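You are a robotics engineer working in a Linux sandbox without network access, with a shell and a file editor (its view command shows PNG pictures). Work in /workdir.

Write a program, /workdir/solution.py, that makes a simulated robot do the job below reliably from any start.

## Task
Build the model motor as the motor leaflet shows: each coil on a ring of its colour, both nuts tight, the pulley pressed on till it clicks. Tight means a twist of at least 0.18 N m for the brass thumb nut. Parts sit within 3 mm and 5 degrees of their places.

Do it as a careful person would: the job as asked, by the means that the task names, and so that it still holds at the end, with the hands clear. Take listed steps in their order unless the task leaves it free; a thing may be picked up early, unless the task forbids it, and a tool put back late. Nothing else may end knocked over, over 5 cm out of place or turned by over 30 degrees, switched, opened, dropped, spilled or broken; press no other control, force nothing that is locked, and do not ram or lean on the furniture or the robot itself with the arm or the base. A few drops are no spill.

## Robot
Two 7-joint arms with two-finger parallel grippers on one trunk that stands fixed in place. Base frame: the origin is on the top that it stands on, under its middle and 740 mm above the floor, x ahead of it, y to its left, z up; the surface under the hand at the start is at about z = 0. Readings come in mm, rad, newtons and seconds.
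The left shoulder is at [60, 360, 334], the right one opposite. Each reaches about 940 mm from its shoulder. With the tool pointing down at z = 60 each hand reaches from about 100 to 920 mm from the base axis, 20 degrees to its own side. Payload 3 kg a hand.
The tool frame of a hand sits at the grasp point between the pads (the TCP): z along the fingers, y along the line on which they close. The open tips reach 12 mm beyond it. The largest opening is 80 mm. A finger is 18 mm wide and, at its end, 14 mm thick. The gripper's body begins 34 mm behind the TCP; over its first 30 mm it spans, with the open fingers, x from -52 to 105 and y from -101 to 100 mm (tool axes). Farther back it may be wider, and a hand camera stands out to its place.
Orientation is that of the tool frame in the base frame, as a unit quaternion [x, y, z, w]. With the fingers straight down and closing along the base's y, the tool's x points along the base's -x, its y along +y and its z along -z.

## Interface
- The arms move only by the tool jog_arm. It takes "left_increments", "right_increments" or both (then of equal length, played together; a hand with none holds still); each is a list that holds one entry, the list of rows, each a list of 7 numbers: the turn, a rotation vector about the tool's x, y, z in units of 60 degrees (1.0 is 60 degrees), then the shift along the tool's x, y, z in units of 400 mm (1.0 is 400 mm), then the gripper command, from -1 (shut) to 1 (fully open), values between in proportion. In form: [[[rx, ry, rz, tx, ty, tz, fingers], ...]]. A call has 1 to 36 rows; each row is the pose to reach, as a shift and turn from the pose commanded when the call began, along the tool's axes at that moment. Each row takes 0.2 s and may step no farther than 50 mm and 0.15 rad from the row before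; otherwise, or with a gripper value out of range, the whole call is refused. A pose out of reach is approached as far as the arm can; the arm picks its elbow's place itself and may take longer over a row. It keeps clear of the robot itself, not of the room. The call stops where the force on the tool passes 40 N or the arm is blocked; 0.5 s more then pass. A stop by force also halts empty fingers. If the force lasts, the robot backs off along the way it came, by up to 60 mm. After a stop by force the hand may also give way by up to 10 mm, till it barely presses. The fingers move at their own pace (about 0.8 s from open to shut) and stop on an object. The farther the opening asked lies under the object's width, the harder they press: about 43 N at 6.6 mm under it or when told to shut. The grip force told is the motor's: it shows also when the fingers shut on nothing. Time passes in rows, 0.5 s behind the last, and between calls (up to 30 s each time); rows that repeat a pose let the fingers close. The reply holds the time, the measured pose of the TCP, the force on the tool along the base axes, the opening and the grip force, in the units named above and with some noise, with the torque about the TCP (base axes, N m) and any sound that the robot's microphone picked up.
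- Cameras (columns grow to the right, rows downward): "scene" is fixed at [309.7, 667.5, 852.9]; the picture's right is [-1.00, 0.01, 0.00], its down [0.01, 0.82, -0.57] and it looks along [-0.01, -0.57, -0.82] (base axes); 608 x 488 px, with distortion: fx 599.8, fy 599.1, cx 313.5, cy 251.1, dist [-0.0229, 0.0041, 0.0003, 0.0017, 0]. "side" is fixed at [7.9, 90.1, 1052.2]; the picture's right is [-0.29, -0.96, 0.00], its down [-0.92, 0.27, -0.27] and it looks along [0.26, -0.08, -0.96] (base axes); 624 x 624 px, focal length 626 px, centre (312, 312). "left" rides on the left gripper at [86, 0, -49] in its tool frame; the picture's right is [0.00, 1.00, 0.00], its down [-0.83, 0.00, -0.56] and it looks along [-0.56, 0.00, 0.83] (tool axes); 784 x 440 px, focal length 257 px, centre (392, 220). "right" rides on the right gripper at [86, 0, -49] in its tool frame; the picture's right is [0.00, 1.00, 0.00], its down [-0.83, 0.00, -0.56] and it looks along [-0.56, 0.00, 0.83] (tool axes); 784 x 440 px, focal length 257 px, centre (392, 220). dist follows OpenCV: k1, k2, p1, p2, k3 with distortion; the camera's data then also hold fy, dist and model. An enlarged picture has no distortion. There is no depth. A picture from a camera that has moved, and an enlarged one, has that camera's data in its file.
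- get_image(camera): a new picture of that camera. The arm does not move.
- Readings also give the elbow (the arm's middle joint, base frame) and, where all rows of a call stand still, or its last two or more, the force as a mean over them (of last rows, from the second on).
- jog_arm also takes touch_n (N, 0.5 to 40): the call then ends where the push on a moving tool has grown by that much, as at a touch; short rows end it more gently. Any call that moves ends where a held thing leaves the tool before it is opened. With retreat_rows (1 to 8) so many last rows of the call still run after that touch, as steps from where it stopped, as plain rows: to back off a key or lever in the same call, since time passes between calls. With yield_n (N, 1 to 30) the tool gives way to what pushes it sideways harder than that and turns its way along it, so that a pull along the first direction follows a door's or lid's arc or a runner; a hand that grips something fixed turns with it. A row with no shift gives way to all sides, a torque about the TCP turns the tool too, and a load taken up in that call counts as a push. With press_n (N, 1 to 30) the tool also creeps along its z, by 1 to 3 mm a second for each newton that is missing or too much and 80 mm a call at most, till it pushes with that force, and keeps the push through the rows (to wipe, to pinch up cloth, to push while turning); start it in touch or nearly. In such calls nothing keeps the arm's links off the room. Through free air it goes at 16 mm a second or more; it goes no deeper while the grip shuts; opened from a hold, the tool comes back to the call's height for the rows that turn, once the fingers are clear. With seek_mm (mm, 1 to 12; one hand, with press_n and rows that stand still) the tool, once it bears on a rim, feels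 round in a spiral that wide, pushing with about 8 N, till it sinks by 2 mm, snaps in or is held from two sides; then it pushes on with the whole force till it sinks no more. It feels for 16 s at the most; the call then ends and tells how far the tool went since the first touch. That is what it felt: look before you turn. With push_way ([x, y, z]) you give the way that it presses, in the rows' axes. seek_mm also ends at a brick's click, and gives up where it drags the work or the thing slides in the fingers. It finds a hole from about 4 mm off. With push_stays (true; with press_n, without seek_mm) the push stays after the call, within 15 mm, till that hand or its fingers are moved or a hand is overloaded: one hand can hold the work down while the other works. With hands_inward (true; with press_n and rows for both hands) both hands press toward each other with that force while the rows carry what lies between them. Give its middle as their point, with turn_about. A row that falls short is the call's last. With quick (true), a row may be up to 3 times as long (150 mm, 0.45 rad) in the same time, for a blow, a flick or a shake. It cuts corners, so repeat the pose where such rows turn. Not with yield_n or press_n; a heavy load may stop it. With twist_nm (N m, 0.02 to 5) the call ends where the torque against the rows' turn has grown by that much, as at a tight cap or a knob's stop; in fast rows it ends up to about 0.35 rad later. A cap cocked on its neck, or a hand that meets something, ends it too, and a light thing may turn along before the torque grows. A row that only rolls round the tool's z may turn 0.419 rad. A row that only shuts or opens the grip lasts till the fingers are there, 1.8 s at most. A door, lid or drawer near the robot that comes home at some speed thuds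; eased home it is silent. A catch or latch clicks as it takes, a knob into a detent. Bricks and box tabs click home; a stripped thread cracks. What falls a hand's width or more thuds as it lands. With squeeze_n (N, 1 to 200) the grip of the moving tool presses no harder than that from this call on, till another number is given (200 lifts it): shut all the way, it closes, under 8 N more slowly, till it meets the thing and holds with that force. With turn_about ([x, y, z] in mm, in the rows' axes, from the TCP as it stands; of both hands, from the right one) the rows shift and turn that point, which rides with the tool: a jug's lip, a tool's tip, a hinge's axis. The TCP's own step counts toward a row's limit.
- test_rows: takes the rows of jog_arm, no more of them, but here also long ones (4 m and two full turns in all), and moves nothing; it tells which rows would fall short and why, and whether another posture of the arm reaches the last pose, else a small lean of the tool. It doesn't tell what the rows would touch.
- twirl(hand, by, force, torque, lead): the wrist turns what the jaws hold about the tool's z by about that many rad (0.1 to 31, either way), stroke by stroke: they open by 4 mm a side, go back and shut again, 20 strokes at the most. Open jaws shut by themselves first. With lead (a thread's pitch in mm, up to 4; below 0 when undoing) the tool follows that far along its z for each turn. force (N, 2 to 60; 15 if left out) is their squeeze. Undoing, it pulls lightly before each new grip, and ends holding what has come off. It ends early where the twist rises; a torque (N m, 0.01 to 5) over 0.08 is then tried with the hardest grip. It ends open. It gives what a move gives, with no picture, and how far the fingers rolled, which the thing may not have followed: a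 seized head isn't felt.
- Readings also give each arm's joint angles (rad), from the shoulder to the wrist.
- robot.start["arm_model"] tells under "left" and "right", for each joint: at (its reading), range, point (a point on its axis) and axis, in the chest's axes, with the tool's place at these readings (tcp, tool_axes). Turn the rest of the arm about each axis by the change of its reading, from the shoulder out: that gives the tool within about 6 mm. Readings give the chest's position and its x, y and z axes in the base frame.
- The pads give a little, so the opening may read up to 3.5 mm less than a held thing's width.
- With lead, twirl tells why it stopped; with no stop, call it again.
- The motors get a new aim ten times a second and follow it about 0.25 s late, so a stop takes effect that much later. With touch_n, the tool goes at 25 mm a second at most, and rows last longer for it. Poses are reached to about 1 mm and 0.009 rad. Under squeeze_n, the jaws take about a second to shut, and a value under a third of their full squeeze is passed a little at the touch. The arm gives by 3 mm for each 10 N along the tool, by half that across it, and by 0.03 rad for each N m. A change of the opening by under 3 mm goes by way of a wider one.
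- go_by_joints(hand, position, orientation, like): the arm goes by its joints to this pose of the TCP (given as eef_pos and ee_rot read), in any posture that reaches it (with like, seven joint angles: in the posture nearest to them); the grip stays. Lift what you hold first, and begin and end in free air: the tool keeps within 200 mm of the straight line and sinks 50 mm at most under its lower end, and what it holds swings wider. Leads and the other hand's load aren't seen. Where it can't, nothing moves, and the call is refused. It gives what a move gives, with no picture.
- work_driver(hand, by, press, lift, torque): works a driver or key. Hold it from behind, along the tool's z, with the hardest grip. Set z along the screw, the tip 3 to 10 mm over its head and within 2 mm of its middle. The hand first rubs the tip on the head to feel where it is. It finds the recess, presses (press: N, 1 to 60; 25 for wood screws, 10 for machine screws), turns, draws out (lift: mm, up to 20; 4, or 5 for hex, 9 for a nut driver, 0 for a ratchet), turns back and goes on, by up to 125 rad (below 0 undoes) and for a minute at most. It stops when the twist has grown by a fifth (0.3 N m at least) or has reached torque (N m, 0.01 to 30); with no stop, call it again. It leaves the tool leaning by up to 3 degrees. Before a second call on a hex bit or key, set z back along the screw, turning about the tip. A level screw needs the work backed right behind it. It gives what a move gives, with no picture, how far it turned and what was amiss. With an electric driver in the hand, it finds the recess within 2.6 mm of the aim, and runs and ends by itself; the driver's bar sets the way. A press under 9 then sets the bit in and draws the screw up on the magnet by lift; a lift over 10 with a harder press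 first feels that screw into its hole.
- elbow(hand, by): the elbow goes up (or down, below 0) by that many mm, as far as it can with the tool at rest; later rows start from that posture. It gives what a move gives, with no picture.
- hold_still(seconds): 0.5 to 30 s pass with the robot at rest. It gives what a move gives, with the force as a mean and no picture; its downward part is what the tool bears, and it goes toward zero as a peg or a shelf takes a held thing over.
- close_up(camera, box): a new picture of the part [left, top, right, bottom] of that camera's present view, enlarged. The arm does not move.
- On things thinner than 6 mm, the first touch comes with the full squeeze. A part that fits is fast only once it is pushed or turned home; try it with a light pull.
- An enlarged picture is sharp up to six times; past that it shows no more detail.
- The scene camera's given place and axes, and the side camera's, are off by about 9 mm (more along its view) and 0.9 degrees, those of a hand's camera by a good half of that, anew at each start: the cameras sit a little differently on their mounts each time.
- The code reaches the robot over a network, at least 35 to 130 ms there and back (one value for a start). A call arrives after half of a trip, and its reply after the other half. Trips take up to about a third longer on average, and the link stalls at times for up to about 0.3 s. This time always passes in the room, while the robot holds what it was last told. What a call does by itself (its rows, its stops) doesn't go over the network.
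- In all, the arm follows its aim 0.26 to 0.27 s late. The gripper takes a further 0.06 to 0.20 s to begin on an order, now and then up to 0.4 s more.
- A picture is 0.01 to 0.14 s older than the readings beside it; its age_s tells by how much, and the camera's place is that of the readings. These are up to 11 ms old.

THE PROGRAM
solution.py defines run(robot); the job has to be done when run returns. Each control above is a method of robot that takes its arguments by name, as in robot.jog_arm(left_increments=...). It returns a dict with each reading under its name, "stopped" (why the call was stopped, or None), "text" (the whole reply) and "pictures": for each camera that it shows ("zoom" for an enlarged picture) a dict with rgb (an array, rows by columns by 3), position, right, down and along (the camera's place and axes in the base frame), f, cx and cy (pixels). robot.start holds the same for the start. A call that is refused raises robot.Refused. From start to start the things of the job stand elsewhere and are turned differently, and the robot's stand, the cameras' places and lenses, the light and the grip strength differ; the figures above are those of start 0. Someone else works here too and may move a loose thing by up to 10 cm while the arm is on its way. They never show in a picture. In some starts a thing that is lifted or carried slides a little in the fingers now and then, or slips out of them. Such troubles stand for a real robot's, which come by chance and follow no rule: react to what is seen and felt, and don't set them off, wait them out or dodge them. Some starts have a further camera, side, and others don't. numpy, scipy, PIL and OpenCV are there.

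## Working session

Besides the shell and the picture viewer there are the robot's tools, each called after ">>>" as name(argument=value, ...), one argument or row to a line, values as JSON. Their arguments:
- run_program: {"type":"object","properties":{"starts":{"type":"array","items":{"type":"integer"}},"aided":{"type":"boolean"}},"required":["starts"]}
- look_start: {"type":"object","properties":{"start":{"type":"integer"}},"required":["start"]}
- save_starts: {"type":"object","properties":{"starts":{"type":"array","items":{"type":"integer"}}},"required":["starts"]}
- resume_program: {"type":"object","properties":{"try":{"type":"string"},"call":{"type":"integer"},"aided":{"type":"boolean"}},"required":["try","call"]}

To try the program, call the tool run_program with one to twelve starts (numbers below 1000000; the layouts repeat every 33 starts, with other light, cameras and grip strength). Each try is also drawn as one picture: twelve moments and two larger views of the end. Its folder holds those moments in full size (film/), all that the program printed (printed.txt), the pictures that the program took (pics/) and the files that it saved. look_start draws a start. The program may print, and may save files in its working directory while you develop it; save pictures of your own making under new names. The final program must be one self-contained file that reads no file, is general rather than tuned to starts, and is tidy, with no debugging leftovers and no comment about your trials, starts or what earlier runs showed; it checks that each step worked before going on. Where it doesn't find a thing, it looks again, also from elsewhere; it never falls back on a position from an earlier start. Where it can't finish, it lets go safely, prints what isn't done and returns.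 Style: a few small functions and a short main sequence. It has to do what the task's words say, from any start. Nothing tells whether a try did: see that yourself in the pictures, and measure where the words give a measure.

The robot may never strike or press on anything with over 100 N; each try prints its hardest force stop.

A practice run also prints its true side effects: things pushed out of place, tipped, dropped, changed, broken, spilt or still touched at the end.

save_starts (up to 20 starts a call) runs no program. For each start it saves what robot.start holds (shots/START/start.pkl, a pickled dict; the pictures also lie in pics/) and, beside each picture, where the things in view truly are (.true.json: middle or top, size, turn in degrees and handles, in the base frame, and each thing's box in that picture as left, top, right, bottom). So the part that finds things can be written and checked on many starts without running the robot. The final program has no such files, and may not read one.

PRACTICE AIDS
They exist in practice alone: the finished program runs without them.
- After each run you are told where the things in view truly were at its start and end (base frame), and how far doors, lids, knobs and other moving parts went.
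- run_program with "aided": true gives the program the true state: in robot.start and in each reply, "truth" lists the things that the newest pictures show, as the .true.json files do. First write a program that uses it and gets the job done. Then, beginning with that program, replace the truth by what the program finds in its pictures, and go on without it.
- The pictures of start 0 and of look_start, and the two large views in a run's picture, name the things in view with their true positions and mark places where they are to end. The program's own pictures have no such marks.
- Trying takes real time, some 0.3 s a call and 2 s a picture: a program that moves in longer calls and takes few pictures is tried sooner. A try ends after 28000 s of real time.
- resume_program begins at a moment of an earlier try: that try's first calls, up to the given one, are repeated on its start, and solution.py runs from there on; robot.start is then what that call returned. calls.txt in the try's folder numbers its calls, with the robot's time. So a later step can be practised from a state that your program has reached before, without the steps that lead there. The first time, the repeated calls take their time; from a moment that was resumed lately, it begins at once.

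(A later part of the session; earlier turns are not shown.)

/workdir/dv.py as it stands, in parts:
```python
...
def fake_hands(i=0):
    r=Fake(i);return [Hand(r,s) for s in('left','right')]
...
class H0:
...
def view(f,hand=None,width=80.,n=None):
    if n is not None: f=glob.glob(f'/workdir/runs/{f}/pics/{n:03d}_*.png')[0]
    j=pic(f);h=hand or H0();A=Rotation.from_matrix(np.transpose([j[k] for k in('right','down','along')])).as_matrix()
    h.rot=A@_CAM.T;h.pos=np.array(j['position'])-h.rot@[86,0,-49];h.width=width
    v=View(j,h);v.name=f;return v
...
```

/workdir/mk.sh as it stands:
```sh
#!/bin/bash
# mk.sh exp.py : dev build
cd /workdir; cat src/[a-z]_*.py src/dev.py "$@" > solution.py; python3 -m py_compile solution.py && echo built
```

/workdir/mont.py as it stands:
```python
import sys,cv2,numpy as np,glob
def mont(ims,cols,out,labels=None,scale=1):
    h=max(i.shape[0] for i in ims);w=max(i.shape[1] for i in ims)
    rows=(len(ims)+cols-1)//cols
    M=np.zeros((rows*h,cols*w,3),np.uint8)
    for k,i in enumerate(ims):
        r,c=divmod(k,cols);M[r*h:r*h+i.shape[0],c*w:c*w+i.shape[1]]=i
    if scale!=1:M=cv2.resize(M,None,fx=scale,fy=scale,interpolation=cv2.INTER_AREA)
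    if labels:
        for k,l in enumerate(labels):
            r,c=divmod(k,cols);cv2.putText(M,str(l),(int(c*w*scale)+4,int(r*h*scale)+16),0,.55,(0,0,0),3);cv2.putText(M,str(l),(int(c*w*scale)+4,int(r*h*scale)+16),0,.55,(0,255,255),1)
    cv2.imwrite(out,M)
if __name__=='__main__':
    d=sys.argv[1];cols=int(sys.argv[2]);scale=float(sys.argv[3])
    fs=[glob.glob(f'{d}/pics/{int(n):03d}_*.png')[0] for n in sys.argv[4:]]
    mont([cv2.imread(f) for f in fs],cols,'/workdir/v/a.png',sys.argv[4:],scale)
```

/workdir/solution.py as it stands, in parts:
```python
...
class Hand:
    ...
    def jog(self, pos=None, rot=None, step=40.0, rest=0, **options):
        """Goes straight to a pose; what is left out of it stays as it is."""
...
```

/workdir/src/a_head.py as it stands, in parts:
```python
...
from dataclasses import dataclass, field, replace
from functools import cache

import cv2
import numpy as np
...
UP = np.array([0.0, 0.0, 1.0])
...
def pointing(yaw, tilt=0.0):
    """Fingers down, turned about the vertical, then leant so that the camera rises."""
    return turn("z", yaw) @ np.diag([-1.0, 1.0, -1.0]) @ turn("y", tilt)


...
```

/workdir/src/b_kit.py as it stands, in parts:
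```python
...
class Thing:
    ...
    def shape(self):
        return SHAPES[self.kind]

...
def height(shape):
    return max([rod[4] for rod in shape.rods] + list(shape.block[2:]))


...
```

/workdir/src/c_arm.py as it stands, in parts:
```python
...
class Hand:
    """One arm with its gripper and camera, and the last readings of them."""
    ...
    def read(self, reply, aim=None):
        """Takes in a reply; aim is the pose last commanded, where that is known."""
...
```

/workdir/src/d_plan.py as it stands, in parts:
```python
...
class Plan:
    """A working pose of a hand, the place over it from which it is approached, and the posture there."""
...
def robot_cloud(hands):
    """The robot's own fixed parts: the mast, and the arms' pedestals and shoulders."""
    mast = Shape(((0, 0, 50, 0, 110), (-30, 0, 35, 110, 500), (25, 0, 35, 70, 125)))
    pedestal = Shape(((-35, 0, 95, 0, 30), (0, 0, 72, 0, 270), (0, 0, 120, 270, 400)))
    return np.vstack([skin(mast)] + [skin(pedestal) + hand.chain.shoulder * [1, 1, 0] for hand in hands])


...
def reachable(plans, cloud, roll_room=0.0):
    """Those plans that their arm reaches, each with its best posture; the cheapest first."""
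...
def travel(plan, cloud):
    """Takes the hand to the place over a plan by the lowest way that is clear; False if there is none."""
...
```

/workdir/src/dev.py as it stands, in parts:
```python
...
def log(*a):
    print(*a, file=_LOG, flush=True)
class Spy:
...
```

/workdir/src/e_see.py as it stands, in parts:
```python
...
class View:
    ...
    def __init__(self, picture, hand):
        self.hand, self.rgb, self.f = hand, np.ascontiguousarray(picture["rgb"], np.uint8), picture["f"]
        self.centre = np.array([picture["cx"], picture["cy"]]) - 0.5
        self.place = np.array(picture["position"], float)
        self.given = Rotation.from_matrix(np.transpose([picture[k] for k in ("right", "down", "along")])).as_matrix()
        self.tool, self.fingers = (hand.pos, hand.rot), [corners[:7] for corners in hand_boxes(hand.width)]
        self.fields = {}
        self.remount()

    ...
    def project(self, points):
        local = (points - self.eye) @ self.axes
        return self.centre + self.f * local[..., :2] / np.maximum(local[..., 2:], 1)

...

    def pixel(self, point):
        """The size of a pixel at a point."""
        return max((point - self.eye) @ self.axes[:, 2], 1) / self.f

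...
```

View /workdir/v/a.png

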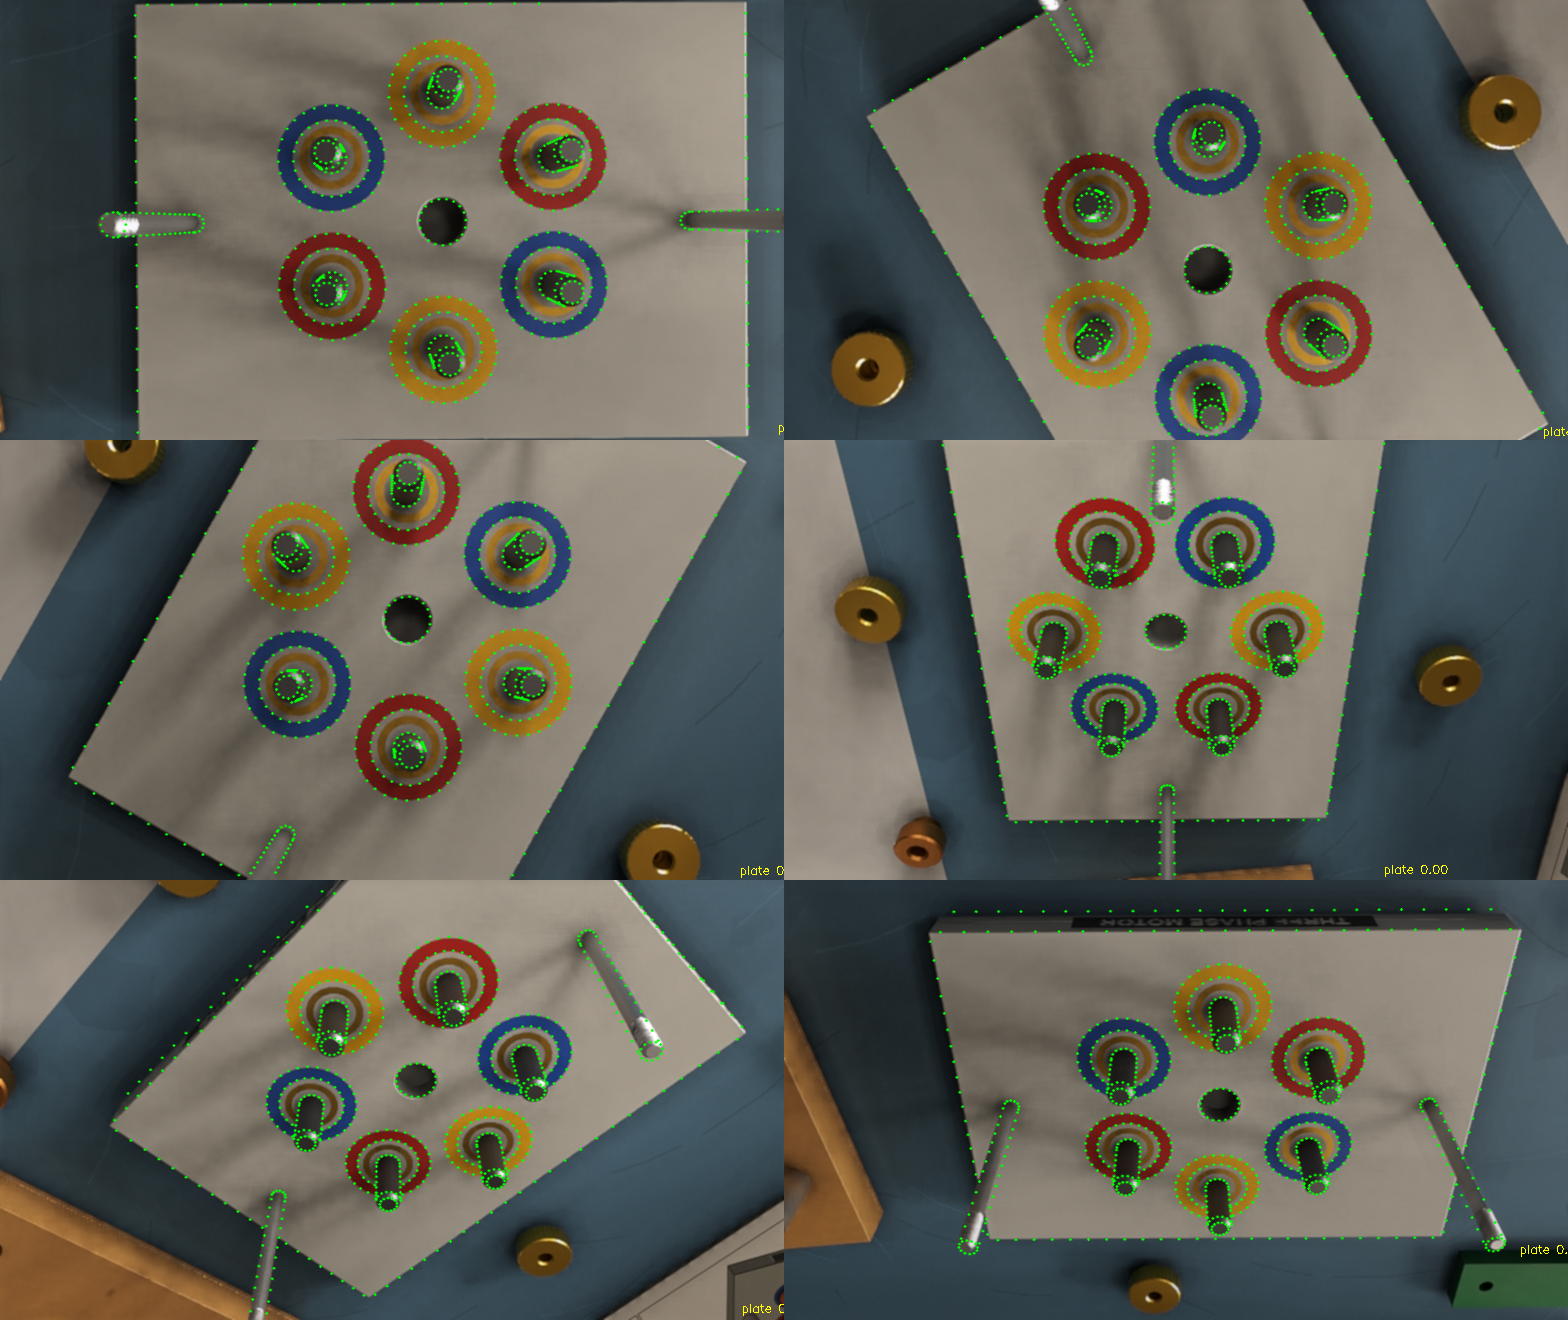

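```bash
cd /workdir && sed -n 1,80p exp/e5.py
```

```text
NAMES={'bronze bush':'bush','brass thumb nut':'nut','belt pulley':'pulley','spacer tube':'spacer','magnet rotor':'rotor','bearing bridge':'bridge'}
FROM=10
def snap(hand,k=3):
    return hand.robot.close_up(camera=hand.side,box=[int(392-392/k),int(min(330-220/k,440-440/k)),int(392+392/k),int(min(330+220/k,440))])
def things(T):
    return [Thing(NAMES.get(t['name'],t['name']),np.array([*t['centre'][:2],t['foot_top_z'][0]]),turn('z',t['yaw']+90)) for t in T if NAMES.get(t['name'],t['name']) in SHAPES]
def run(robot):
    robot=Spy(robot);loose=things(robot.get_image(camera='side')['truth'])
    L,R=hands=[Hand(robot,s) for s in('left','right')]
    plate=Thing('plate',np.array([314.5,31.3,0.]));fixed=[plate,Thing('stand',np.array([309.,-235,0]),turn('z',6))];fixed+=[t for t in loose if gap(t.pos,plate.pos)<90];loose=[t for t in loose if t not in fixed];log([t.kind for t in loose])
    leaf=np.array([[-96+u*.5,v,u*.866] for u in range(0,306,8) for v in range(-210,211,10)])@turn('z',4).T+[595,53,0]
    static=np.vstack([robot_cloud(hands),leaf])
    def cloud(skip=None): return np.vstack([static]+[t.at(skin(t.shape)) for t in loose+fixed if t is not skip])
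    def park(h):
        s=np.sign(h.chain.shoulder[1]);p=np.array([150,s*750,380.])
        if np.linalg.norm(h.pos-p)>20:
            pl=reachable([Plan(h,p,pointing(s*75),p)],static)[0];log('park',travel(pl,cloud()))
    def arrive(plans):
        bad=[]
        for pl in plans:
            if any(b.hand is pl.hand and abs(b.q-pl.q)[:6].max()<.15 and abs(b.q-pl.q)[6]<1 for b in bad):continue
            bad.append(pl)
            park(L if pl.hand is R else R)
            if travel(pl,cloud()) and pl.hand.can_jog(pl.pos,pl.rot):
                log('plan',pl.hand.side,'yaw',round(np.degrees(np.arctan2(-pl.rot[1,0],-pl.rot[0,0]))),'tilt',round(angle(pl.rot[:,2],-UP)),'cost',round(pl.cost,1),np.round(pl.q,2).tolist());return pl
        raise Trouble('no plan %d'%len(plans))
    steps=[('red coil',CORES[2]+[0,0,20],46,L),('red coil',CORES[5]+[0,0,20],46,L),('yellow coil',CORES[0]+[0,0,20],46,L),('yellow coil',CORES[3]+[0,0,20],46,L),('blue coil',CORES[1]+[0,0,20],46,L),('blue coil',CORES[4]+[0,0,20],46,L)]
    steps=[('bush',[0,0,12],20,R)]+steps+[
      ('rotor',[0,0,14],30,R),('spacer',STUDS[0]+[0,0,20],100,R),('spacer',STUDS[1]+[0,0,20],100,R),('bridge',[0,0,80],118,R),('bush',[0,0,82],118,R),('nut',STUDS[0]+[0,0,90],100,R),('nut',STUDS[1]+[0,0,90],100,R),('pulley',[0,0,105],118,R)]
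    for kind,seat,entry,h in steps[FROM:]:
        log('=====',kind,robot.n)
        t=[t for t in loose if t.kind==kind][-1];w,gz=t.shape.grip
        for again in range(3):
            yaws=range(0,360,15) if kind!='bridge' else (90,270)
            plans=[]
            for h in hands:
              for y,tl,of in [(y,tl,of) for y in yaws for tl in ((0,15,-15,30,-30,45) if kind!='nut' else (0,)) for of in ((0,30,-30,55,-55) if kind=='bridge' else (0,))]:
                r=(t.rot if kind=='bridge' else np.eye(3))@pointing(y,tl);p=t.at([0,of,gz])-r@PAD;plans.append(Plan(h,p,r,p+(110 if kind not in('rotor','spacer') else 90)*UP,2.0*(h.pos[2]>350)+abs(tl)*.25+abs(of)*.05))
            c=cloud(t);plans=reachable(with_room(plans,w+16,c),static)
            pl=arrive(plans);h=pl.hand;h.opening=w+16
            h.jog(pl.pos+40*UP,pl.rot)
            seen=[s for s in things(robot.get_image(camera=h.side)['truth']) if s.kind==kind and (s.pos[2]<15 or kind=='spacer') and gap(s.pos,plate.pos)>100]
            s=min(seen,key=lambda s:gap(s.pos,t.pos)) if seen else t
            if gap(s.pos,t.pos)<2:break
            log('moved',t.pos,s.pos);t.pos,t.rot=s.pos,s.rot;h.jog(pl.over)
        h.jog(pl.pos,pl.rot,step=20)
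        h.fingers(0)
        loose.remove(t);h.held=Thing(kind,h.rot.T@(t.pos-h.pos),h.rot.T@t.rot);log('held',h.held.pos);h.held.pos[1]=0
        h.jog(pl.over,step=20);snap(h)
        if kind=='rotor':
            robot.close_up(camera='scene',box=[255,120,375,216])
        goal=plate.at(seat);plans=[]
        for y in (range(0,360,15) if kind!='bridge' else (0,180)):
            r=plate.rot@turn('z',y)@h.held.rot.T;p=goal-r@h.held.pos;plans.append(Plan(h,p,r,p+(entry-seat[2]+25)*UP))
        pl=arrive(reachable(with_room(plans,w+5,cloud(),-2),static,.15*(kind=='nut')))
        robot.get_image(camera=h.side);snap(h,2)
        if kind=='rotor':
            robot.close_up(camera='scene',box=[265,150,365,230])
        h.go(pl.pos+(entry-seat[2]+4)*UP,pl.rot);log('aim',pl.pos)
        if kind=='nut':
            h.jog(pl.pos,pl.rot,touch_n=4,step=5);snap(h)
            for i in range(4):
                r=h.read(robot.twirl(hand=h.side,by=31,force=15,torque=0.25,lead=1.0));snap(h);h.opening=h.width
                if r['stopped'] or 'twist' in r['text'] : break
        else:
            h.jog(pl.pos-6*UP,pl.rot,touch_n=6,step=5);log('depth',h.pos-pl.pos)
            if h.pos[2]-pl.pos[2]>2 and kind!='pulley':
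                h.jog(rest=3,press_n=12,seek_mm=3,push_way=(-h.rot[2]).tolist());log('depth',h.pos-pl.pos)
            if kind=='pulley':
                snap(h)
                for f in (8,15,28):
                    h.jog(rest=5,press_n=f,push_way=(-h.rot[2]).tolist());log('depth',h.pos-pl.pos)
            snap(h)
            h.fingers(w+5)
        h.held=None;fixed.append(Thing(kind,goal,plate.rot));h.jog(h.aim[0]+60*UP);r=snap(h,2)
        log([(s['centre'],s['foot_top_z'],s['tilt']) for s in r['truth'] if NAMES.get(s['name'],s['name'])==kind])
    park(L);park(R)
    robot.close_up(camera='scene',box=[265,160,365,240]);robot.close_up(camera='side',box=[220,230,380,390])
```

```bash
cd /workdir && ls runs/007_start22/pics | tr '\n' ' '; python3 - <<'E'
import sys;sys.path.insert(0,'/workdir')
from dv import *
fs=[f for s in (22,9) for f in sorted(glob.glob(f'runs/007_start{s}/pics/*.png')) if not os.path.basename(f).startswith('000') and 'zoom' not in f and 'scene' not in f]
print(fs)
mont([cv2.imread(f) for f in fs[:4]],2,'v/a.png')
E
```

```text
000_left.json 000_left.png 000_right.json 000_right.png 000_scene.json 000_scene.png 000_side.json 000_side.png 007_left.json 007_left.png 008_zoom.json 008_zoom.png 009_right.json 009_right.png 010_zoom.json 010_zoom.png ['runs/007_start22/pics/007_left.png', 'runs/007_start22/pics/009_right.png', 'runs/007_start9/pics/006_left.png', 'runs/007_start9/pics/008_right.png']
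```

View /workdir/v/a.png

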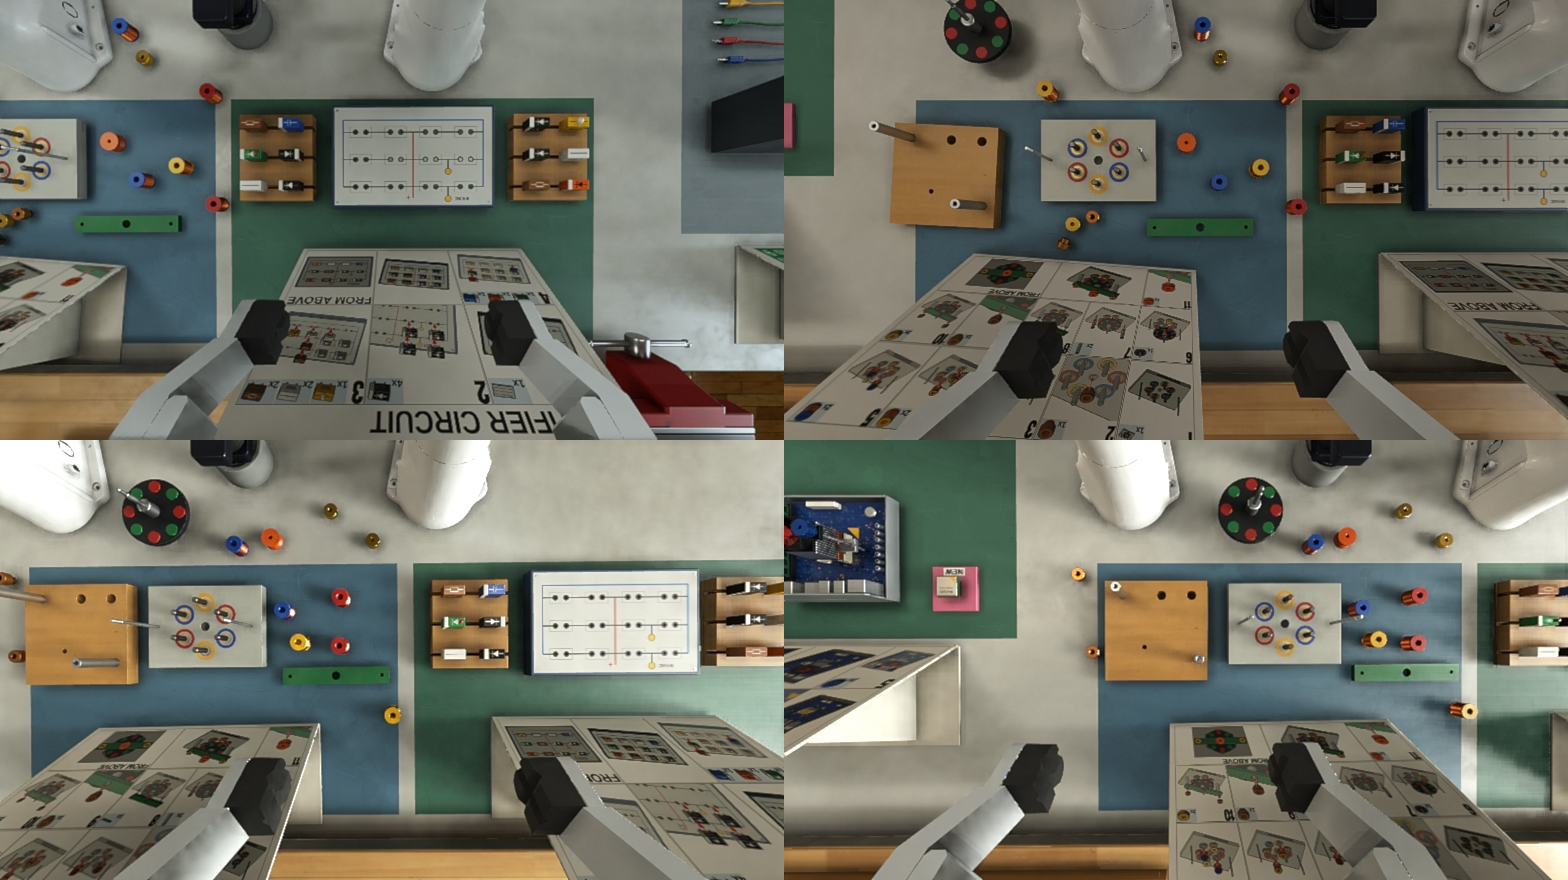

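```bash
cd /workdir && cat > exp/e9.py <<'E'
EYE=np.array([86.,0,-49])
def run(robot):
    robot=Spy(robot);L,R=hands=[Hand(robot,s) for s in('left','right')]
    static=robot_cloud(hands)
    def go(h,p,r):
        pl=reachable([Plan(h,p,r,p)],static)
        ok=pl and travel(pl[0],static)
        if not ok: log('FAILED',h.side,p,len(pl))
        return ok
    def park(h):
        s=np.sign(h.chain.shoulder[1]);go(h,np.array([150,s*750,380.]),pointing(s*75))
    for h in hands:
        h.jog(np.array([min(h.pos[0],520),h.pos[1],400.]))
    park(R)
    for h,s in((L,1),(R,-1)):
        r=pointing(0,34)
        for k,y in enumerate((40,130,220,310,400,490,580)[::s]):
            if go(h,np.array([280+80*(k%2),s*y,460.])-r@EYE,r):
                robot.get_image(camera=h.side)
                if k%2==0: robot.close_up(camera=h.side,box=[196,20,588,240])
                else: robot.close_up(camera=h.side,box=[196,160,588,380])
        if h is L: park(L)
    if robot.start['left_eef_pos'][1]==232.4:
        for b in ([242,20,542,400],[300,100,400,200],[0,100,784,200]):
            p=robot.close_up(camera='right',box=b)['pictures']['zoom'];log(b,p['rgb'].shape,p['f'],p['cx'],p['cy'])
E
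./mk.sh exp/e9.py
```

```text
built
```

>>> run_program(
  starts=[0],
)

```text
start 0: the program ran to its end; ended at 31 s after 49 calls; force stops 0; side effects: none; picture: runs/018_start0/film.png
truly, at the start (base frame, mm): red coil middle [493.0, 323.0, 12.0], turned -106.0 degrees; yellow coil middle [172.0, 171.0, 12.0], turned -48.0 degrees; blue coil middle [297.0, 331.0, 12.0], turned 114.0 degrees; red coil middle [259.0, 221.0, 12.0], turned -152.0 degrees; yellow coil middle [462.0, 393.0, 12.0], turned -53.0 degrees; blue coil middle [237.0, 322.0, 12.0], turned -76.0 degrees; spacer tube middle [251.0, -303.0, 50.0], turned -84.0 degrees; spacer tube middle [354.0, -155.0, 50.0], turned -84.0 degrees; bronze bush middle [460.0, -228.0, 9.0], turned 97.0 degrees; magnet rotor middle [342.0, -253.0, 56.0], turned -84.0 degrees; bearing bridge middle [435.0, 255.0, 5.0], turned -90.0 degrees; bronze bush middle [192.0, -99.0, 9.0], turned 90.0 degrees; brass thumb nut middle [197.0, 35.0, 8.0], turned -42.0 degrees; brass thumb nut middle [436.0, 1.0, 8.0], turned -90.0 degrees; belt pulley middle [251.0, 396.0, 8.0], turned 7.0 degrees; motor leaflet middle [595.0, 53.0, 133.0], turned -86.0 degrees
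truly, at the end (base frame, mm): red coil middle [493.0, 323.0, 12.0], turned -106.0 degrees; yellow coil middle [172.0, 171.0, 12.0], turned -48.0 degrees; blue coil middle [297.0, 331.0, 12.0], turned 114.0 degrees; red coil middle [259.0, 221.0, 12.0], turned -152.0 degrees; yellow coil middle [462.0, 393.0, 12.0], turned -53.0 degrees; blue coil middle [237.0, 322.0, 12.0], turned -76.0 degrees; spacer tube middle [251.0, -303.0, 50.0], turned -84.0 degrees; spacer tube middle [354.0, -155.0, 50.0], turned -84.0 degrees; bronze bush middle [460.0, -228.0, 9.0], turned 97.0 degrees; magnet rotor middle [342.0, -253.0, 56.0], turned -84.0 degrees; bearing bridge middle [435.0, 255.0, 5.0], turned -90.0 degrees; bronze bush middle [192.0, -99.0, 9.0], turned 90.0 degrees; brass thumb nut middle [197.0, 35.0, 8.0], turned -42.0 degrees; brass thumb nut middle [436.0, 1.0, 8.0], turned -90.0 degrees; belt pulley middle [251.0, 396.0, 8.0], turned 7.0 degrees; motor base middle [315.0, 30.0, 50.0], turned -90.0 degrees
```

```bash
cd /workdir && cut -c1-130 runs/018_start0/log.txt | grep -v "get_image\|close_up" ; python3 mont.py runs/018_start0 3 0.66 $(ls runs/018_start0/pics/*.png | xargs -n1 basename | cut -c1-3 | sed 's/^0*//' | tail -n +5 | head -15)
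```

```text
  #1 t1.2 jog_arm l [   0.     0.  -100.5]  -> [502.6, 231.5, 399.8] F[-0.7, -0.5, 0.1] T0.03 w80.2 g0.1  
  #2 t2.5 jog_arm r [  51.9    0.  -100.9]  -> [520.6, -264.6, 399.6] F[-0.1, 0.0, 0.0] T-0.02 w80.0 g0.1  
  #3 t5.7 go_by_joints r   -> [149.8, -749.7, 380.3] F[0.1, 0.9, -0.1] T0.02 w80.0 g0.0 dq 0.00 
  #4 t7.5 go_by_joints l   -> [323.4, 40.1, 371.3] F[0.2, -0.2, 0.3] T0.03 w80.2 g0.1 dq 0.00 
  #7 t9.0 go_by_joints l   -> [404.2, 130.3, 371.0] F[0.3, -0.1, 0.7] T-0.01 w80.2 g0.1 dq 0.02 
  #10 t11.2 go_by_joints l   -> [324.7, 219.3, 371.6] F[-0.9, -0.1, 0.6] T0.01 w80.2 g0.0 dq 0.00 
  #13 t12.6 go_by_joints l   -> [404.1, 309.9, 371.7] F[-0.2, 0.3, 0.5] T0.0 w80.2 g0.0 dq 0.00 
  #16 t14.0 go_by_joints l   -> [323.9, 400.3, 370.9] F[-0.7, 0.9, 0.5] T0.02 w80.2 g0.1 dq 0.01 
  #19 t16.1 go_by_joints l   -> [403.6, 490.3, 371.3] F[0.4, 0.7, 0.2] T0.0 w80.2 g0.0 dq 0.01 
  #22 t17.7 go_by_joints l   -> [323.7, 580.7, 371.1] F[0.2, -0.3, -0.1] T-0.03 w80.2 g0.1 dq 0.01 
  #25 t19.8 go_by_joints l   -> [149.9, 750.5, 379.4] F[-0.1, 0.6, -0.5] T0.0 w80.2 g0.0 dq 0.00 
  #26 t21.7 go_by_joints r   -> [323.9, -580.1, 371.5] F[0.0, -0.4, 0.6] T0.0 w80.0 g0.1 dq 0.00 
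  #29 t23.2 go_by_joints r   -> [403.8, -489.6, 370.8] F[0.3, -0.5, 0.2] T0.0 w80.0 g0.1 dq 0.01 
  #32 t24.6 go_by_joints r   -> [323.5, -400.0, 371.5] F[-0.3, -0.6, 0.9] T-0.01 w80.0 g0.0 dq 0.01 
  #35 t26.1 go_by_joints r   -> [403.9, -309.7, 371.6] F[-0.5, 0.7, -0.3] T0.0 w80.0 g0.1 dq 0.00 
  #38 t27.5 go_by_joints r   -> [323.5, -219.5, 371.6] F[-1.3, 1.0, -0.2] T-0.01 w80.0 g0.1 dq 0.01 
  #41 t29.1 go_by_joints r   -> [403.7, -129.7, 370.8] F[0.0, -0.5, -0.3] T-0.01 w80.0 g0.1 dq 0.01 
  #44 t30.6 go_by_joints r   -> [323.8, -39.8, 371.8] F[-0.2, 0.0, 0.6] T0.0 w80.0 g0.0 dq 0.02 
[242, 20, 542, 400] (440, 784, 3) 297.5 392.0 231.6
[300, 100, 400, 200] (440, 784, 3) 1130.4 576.8 528.0
[0, 100, 784, 200] (440, 784, 3) 256.9 392.0 220.0
```

View /workdir/v/a.png

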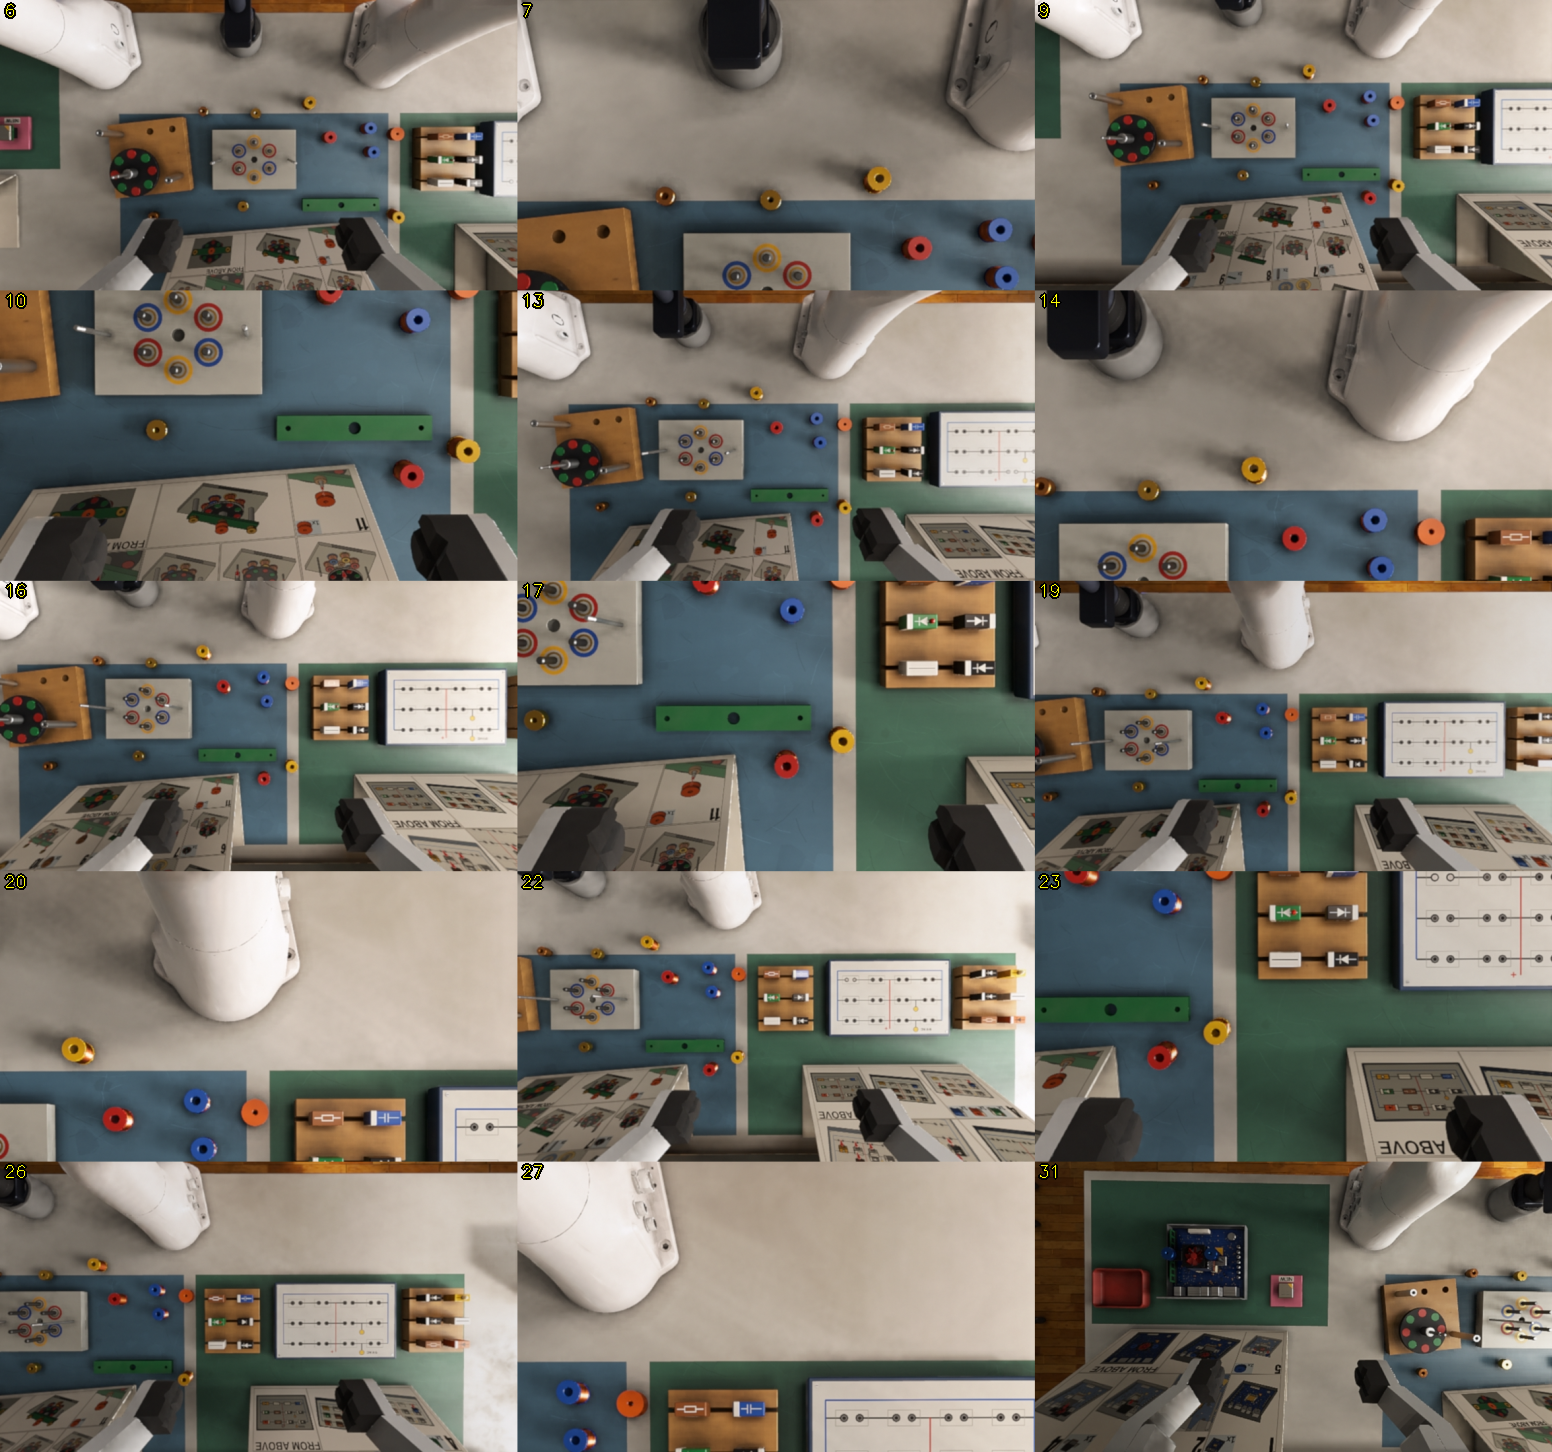

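```bash
cd /workdir && cat > src/f_map.py <<'E'
# ---------------------------------------------------------------- seeing: the heights of the surroundings

CELL = 10.0
CORNER, CELLS = np.array([-200.0, -1000.0]), (105, 200)


def texture(view):
    """A picture's fine pattern at even contrast, blank where the fingers are."""
    image = cv2.GaussianBlur(np.log(view.rgb.astype(np.float32) + 30), (0, 0), 0.6)
    fine = image - cv2.GaussianBlur(image, (0, 0), 2.5)
    power = cv2.GaussianBlur((fine ** 2).sum(2), (0, 0), 2.5)
    pattern = fine / np.sqrt(power + 0.03 ** 2)[..., None]
    return pattern * view.clear()[..., None]


def level_map(view, z):
    """The matrix that takes (x, y, 1) on a level plane to a view's pixels."""
    lens = np.array([[view.f, 0, view.centre[0]], [0, view.f, view.centre[1]], [0, 0, 1]])
    return lens @ view.axes.T @ np.c_[np.eye(3)[:, :2], z * UP - view.eye]


def matched_points(view, others, patterns):
    """The points in space at which a view's pattern is found again in other views taken from the same height."""
    levels = view.eye[2] - 1 / np.linspace(1 / (view.eye[2] + 25), 1 / (view.eye[2] - 300), 130)
    best, rival, found = (np.zeros(view.rgb.shape[:2], np.float32) for _ in range(3))
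    for z in levels:
        back = np.linalg.inv(level_map(view, z))
        likeness = [cv2.GaussianBlur(cv2.transform(patterns[view] * cv2.warpPerspective(
            patterns[other], level_map(other, z) @ back, view.rgb.shape[1::-1], flags=cv2.INTER_LINEAR | cv2.WARP_INVERSE_MAP),
            np.ones((1, 3))), (0, 0), 2.0) for other in others]
        score = np.minimum.reduce(likeness) if len(likeness) < 3 else np.sort(likeness, 0)[-2]
        better = score > best
        found[better], best[better] = z, score[better]
    rows, columns = np.nonzero(best[::2, ::2] > 0.45)
    rays = view.rays(2.0 * np.c_[columns, rows])
    return view.eye + rays * ((found[::2, ::2][rows, columns] - view.eye[2]) / rays[:, 2])[:, None]


E
python3 - <<'E'
s=open('/workdir/src/e_see.py').read()
s=s.replace('''    def pixel(self, point):''','''    def clear(self):
        """The picture's pixels that the fingers leave free."""
        mask = np.ones(self.rgb.shape[:2], np.uint8)
        for low, high in zip(*self.fingers):
            corners = np.array(list(product(*zip(low - 3, high + 3)))) @ self.tool[1].T + self.tool[0]
            cv2.fillConvexPoly(mask, cv2.convexHull(self.project(corners).astype(np.int32)), 0)
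        return mask

    def pixel(self, point):''')
s=s.replace("[corners[:7] for corners","[corners[:6] for corners")
open('/workdir/src/e_see.py','w').write(s)
s=open('/workdir/src/a_head.py').read()
s=s.replace("from functools import cache\n","from functools import cache\nfrom itertools import product\n")
open('/workdir/src/a_head.py','w').write(s)
E
cat >> dv.py <<'E'
def survey(run,L=None,R=None):
    L=L or H0();R=R or H0();wide=[];tiles=[];h=None
    for f in sorted(glob.glob(f'/workdir/runs/{run}/pics/*.png')):
        b=os.path.basename(f)
        if b.startswith('000'):continue
        if 'zoom' not in b: h=L if 'left' in b else R;wide.append(view(f,h))
        else: tiles.append(view(f,h))
        if len(tiles)==14:break
    return wide,tiles
def plan_view(points,k=1.0):
    im=np.zeros((int(1050*k),int(2000*k),3),np.uint8);p=points[np.argsort(points[:,2])]
    ij=((p[:,:2]-CORNER)*k).astype(int);ok=((ij>=0)&(ij<im.shape[:2])).all(1);ij=ij[ok];z=p[ok,2]
    c=cv2.applyColorMap((np.sqrt(np.clip((z+10)/300,0,1))*255).astype(np.uint8)[:,None],cv2.COLORMAP_TURBO)[:,0]
    for dx in(0,1):
        for dy in(0,1): im[np.minimum(ij[:,0]+dx,im.shape[0]-1),np.minimum(ij[:,1]+dy,im.shape[1]-1)]=c
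    return im
E
cat > exp/v5.py <<'E'
import sys;sys.path.insert(0,'/workdir')
from dv import *
W,T=survey('018_start0',H0([-1.2,-4,12.7,-.002,.006,.002]),H0([1.3,.57,-2.9,-.0105,.0075,-.0091]))
t=time.time();pat={v:texture(v) for v in W};P=[]
for k in (1,2,3,4,5,8,9,10,11,12):
    P.append(matched_points(W[k],[W[k-1],W[k+1]],pat))
print(time.time()-t,[len(p) for p in P])
pickle.dump(P,open('v/P.pkl','wb'))
cv2.imwrite('v/a.png',np.vstack([plan_view(np.vstack(P),.78),np.hstack([W[3].rgb[:,:780,::-1],(pat[W[3]][:,:780,::-1]*80+128).clip(0,255).astype(np.uint8)])]))
E
python3 exp/v5.py
```

```text
12.556621789932251 [13069, 14441, 12013, 14181, 11997, 13255, 15090, 12541, 13075, 11400]
```

View /workdir/v/a.png

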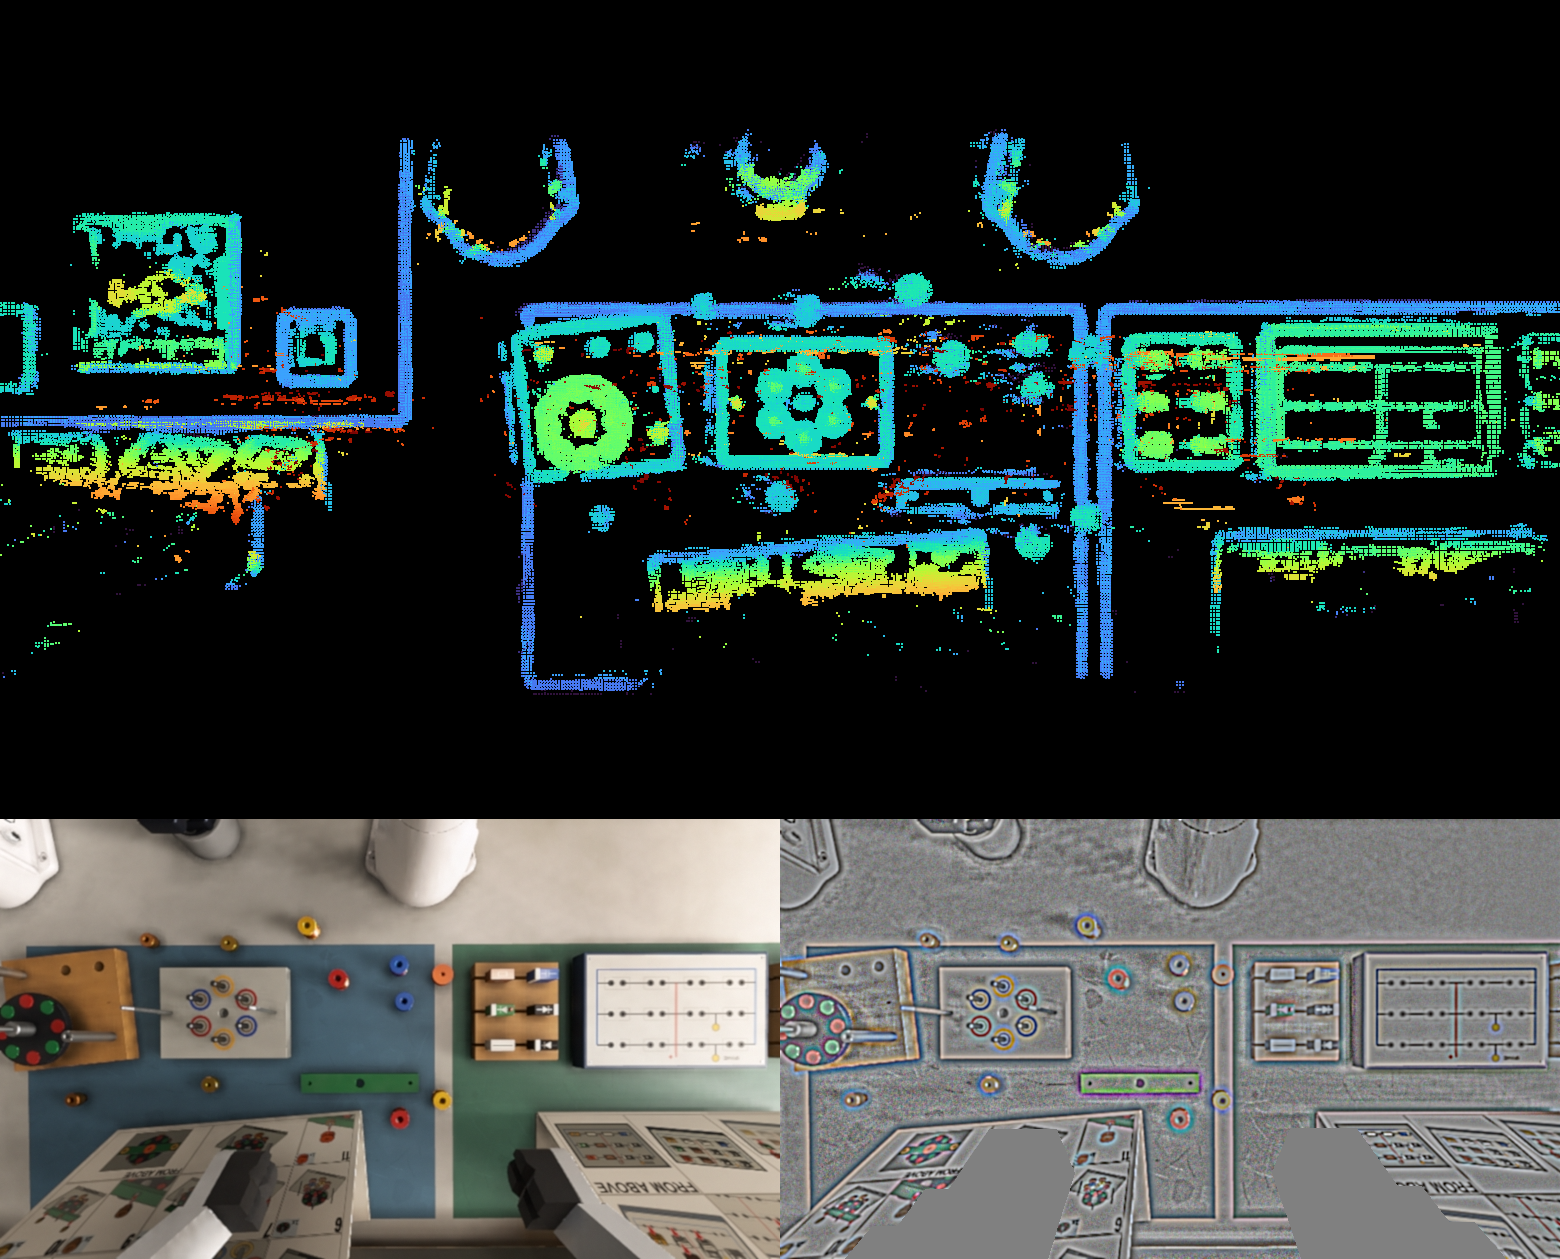

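```bash
cd /workdir && cat > exp/v6.py <<'E'
import sys;sys.path.insert(0,'/workdir')
from dv import *
EYE=np.array([86.,0,-49])
hands=fake_hands(0);static=robot_cloud(hands)
XS=(300,380,260,340,410,280,360,290,370)
for h,s in zip(hands,(1,-1)):
  for yaw in (90,-90):
    r=pointing(s*yaw,34);print(h.side,yaw)
    for k in range(9):
        p=np.array([XS[k],s*(10+100*k),500.])-r@EYE
        pl=reachable([Plan(h,p,r,p)],static);print('  ',p,(round(pl[0].cost,1),pl[0].q) if pl else None)
print(hands[0].chain.low,hands[0].chain.high)
E
python3 exp/v6.py
```

```text
left 90
   [300.    53.9  411.29] (np.float64(5.5), array([-0.27, -1.1 ,  0.7 ,  2.62,  1.21,  1.5 ,  1.59]))
   [380.   153.9  411.29] (np.float64(3.4), array([ 0.05, -0.72,  0.23,  2.59,  0.79,  1.22,  1.54]))
   [260.   253.9  411.29] (np.float64(3.9), array([-0.5 , -1.29,  0.24,  2.8 ,  0.79,  1.85,  1.24]))
   [340.   353.9  411.29] (np.float64(1.8), array([-0.29, -0.83, -0.06,  2.63,  0.51,  1.56,  1.18]))
   [410.   453.9  411.29] (np.float64(1.5), array([-0.42, -0.46, -0.1 ,  2.35,  0.47,  1.56,  0.99]))
   [280.   553.9  411.29] (np.float64(1.2), array([-1.  , -0.53,  0.02,  2.38,  0.34,  1.8 ,  0.58]))
   [360.   653.9  411.29] (np.float64(1.2), array([-0.87, -0.14, -0.07,  2.01,  0.33,  1.76,  0.61]))
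   [290.   753.9  411.29] (np.float64(1.1), array([-1.09,  0.03, -0.07,  1.8 ,  0.24,  1.86,  0.42]))
   [370.   853.9  411.29] (np.float64(1.2), array([-1.09,  0.48, -0.04,  1.18,  0.29,  2.02,  0.5 ]))
left -90
   [300.   -33.9  411.29] (np.float64(1.0), array([ 1.09,  0.04,  0.05,  1.79, -0.25,  1.85, -0.43]))
   [380.    66.1  411.29] (np.float64(1.2), array([ 0.84, -0.1 ,  0.07,  1.97, -0.35,  1.75, -0.64]))
   [260.   166.1  411.29] (np.float64(1.0), array([ 0.95, -0.57,  0.06,  2.4 , -0.29,  1.81, -0.58]))
   [340.   266.1  411.29] (np.float64(1.5), array([ 0.57, -0.65,  0.06,  2.49, -0.44,  1.66, -0.91]))
   [410.   366.1  411.29] (np.float64(1.8), array([ 0.24, -0.6 ,  0.04,  2.48, -0.55,  1.45, -1.18]))
   [280.   466.1  411.29] (np.float64(3.1), array([ 0.1 , -1.16, -0.04,  2.81, -0.63,  1.55, -1.46]))
   [360.   566.1  411.29] (np.float64(2.4), array([-0.57, -0.79,  0.16,  2.68, -0.49,  1.04, -1.8 ]))
   [290.   666.1  411.29] (np.float64(2.5), array([-0.87, -0.81,  0.07,  2.73, -0.48,  0.83, -2.13]))
   [370.   766.1  411.29] (np.float64(2.2), array([-0.91, -0.36,  0.07,  2.4 , -0.56,  0.72, -2.06]))
right 90
   [300.   -53.9  411.29] (np.float64(5.5), array([-0.27, -1.11,  0.7 ,  2.62,  1.21,  1.5 ,  1.59]))
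   [ 380.   -153.9   411.29] (np.float64(3.4), array([ 0.05, -0.72,  0.23,  2.59,  0.79,  1.22,  1.54]))
   [ 260.   -253.9   411.29] (np.float64(3.9), array([-0.27, -1.25,  0.12,  2.82,  0.7 ,  1.7 ,  1.38]))
   [ 340.   -353.9   411.29] (np.float64(1.9), array([-0.29, -0.83, -0.06,  2.63,  0.51,  1.56,  1.18]))
   [ 410.   -453.9   411.29] (np.float64(1.5), array([-0.42, -0.46, -0.1 ,  2.35,  0.47,  1.56,  0.99]))
   [ 280.   -553.9   411.29] (np.float64(1.2), array([-1.  , -0.53,  0.02,  2.38,  0.34,  1.8 ,  0.58]))
   [ 360.   -653.9   411.29] (np.float64(1.2), array([-0.87, -0.14, -0.07,  2.01,  0.33,  1.76,  0.61]))
   [ 290.   -753.9   411.29] (np.float64(1.1), array([-1.09,  0.03, -0.07,  1.8 ,  0.24,  1.86,  0.42]))
   [ 370.   -853.9   411.29] (np.float64(1.1), array([-1.09,  0.48, -0.04,  1.18,  0.29,  2.02,  0.5 ]))
right -90
   [300.    33.9  411.29] (np.float64(1.0), array([ 1.09,  0.04,  0.05,  1.79, -0.25,  1.85, -0.43]))
   [380.   -66.1  411.29] (np.float64(1.2), array([ 0.84, -0.1 ,  0.07,  1.97, -0.35,  1.75, -0.64]))
   [ 260.   -166.1   411.29] (np.float64(1.0), array([ 0.95, -0.57,  0.06,  2.4 , -0.29,  1.81, -0.58]))
   [ 340.   -266.1   411.29] (np.float64(1.5), array([ 0.57, -0.65,  0.06,  2.49, -0.44,  1.66, -0.91]))
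   [ 410.   -366.1   411.29] (np.float64(1.8), array([ 0.24, -0.6 ,  0.04,  2.48, -0.55,  1.45, -1.18]))
   [ 280.   -466.1   411.29] (np.float64(3.1), array([ 0.1 , -1.16, -0.04,  2.81, -0.63,  1.55, -1.46]))
   [ 360.   -566.1   411.29] (np.float64(2.4), array([-0.57, -0.79,  0.16,  2.68, -0.49,  1.04, -1.8 ]))
   [ 290.   -666.1   411.29] (np.float64(2.5), array([-0.87, -0.81,  0.07,  2.73, -0.48,  0.83, -2.13]))
   [ 370.   -766.1   411.29] (np.float64(2.2), array([-0.91, -0.36,  0.07,  2.4 , -0.56,  0.72, -2.06]))
[-2.86 -1.73 -2.86  0.1  -2.86 -0.58 -3.65] [2.86 1.73 2.86 3.04 2.86 3.12 2.08]
```

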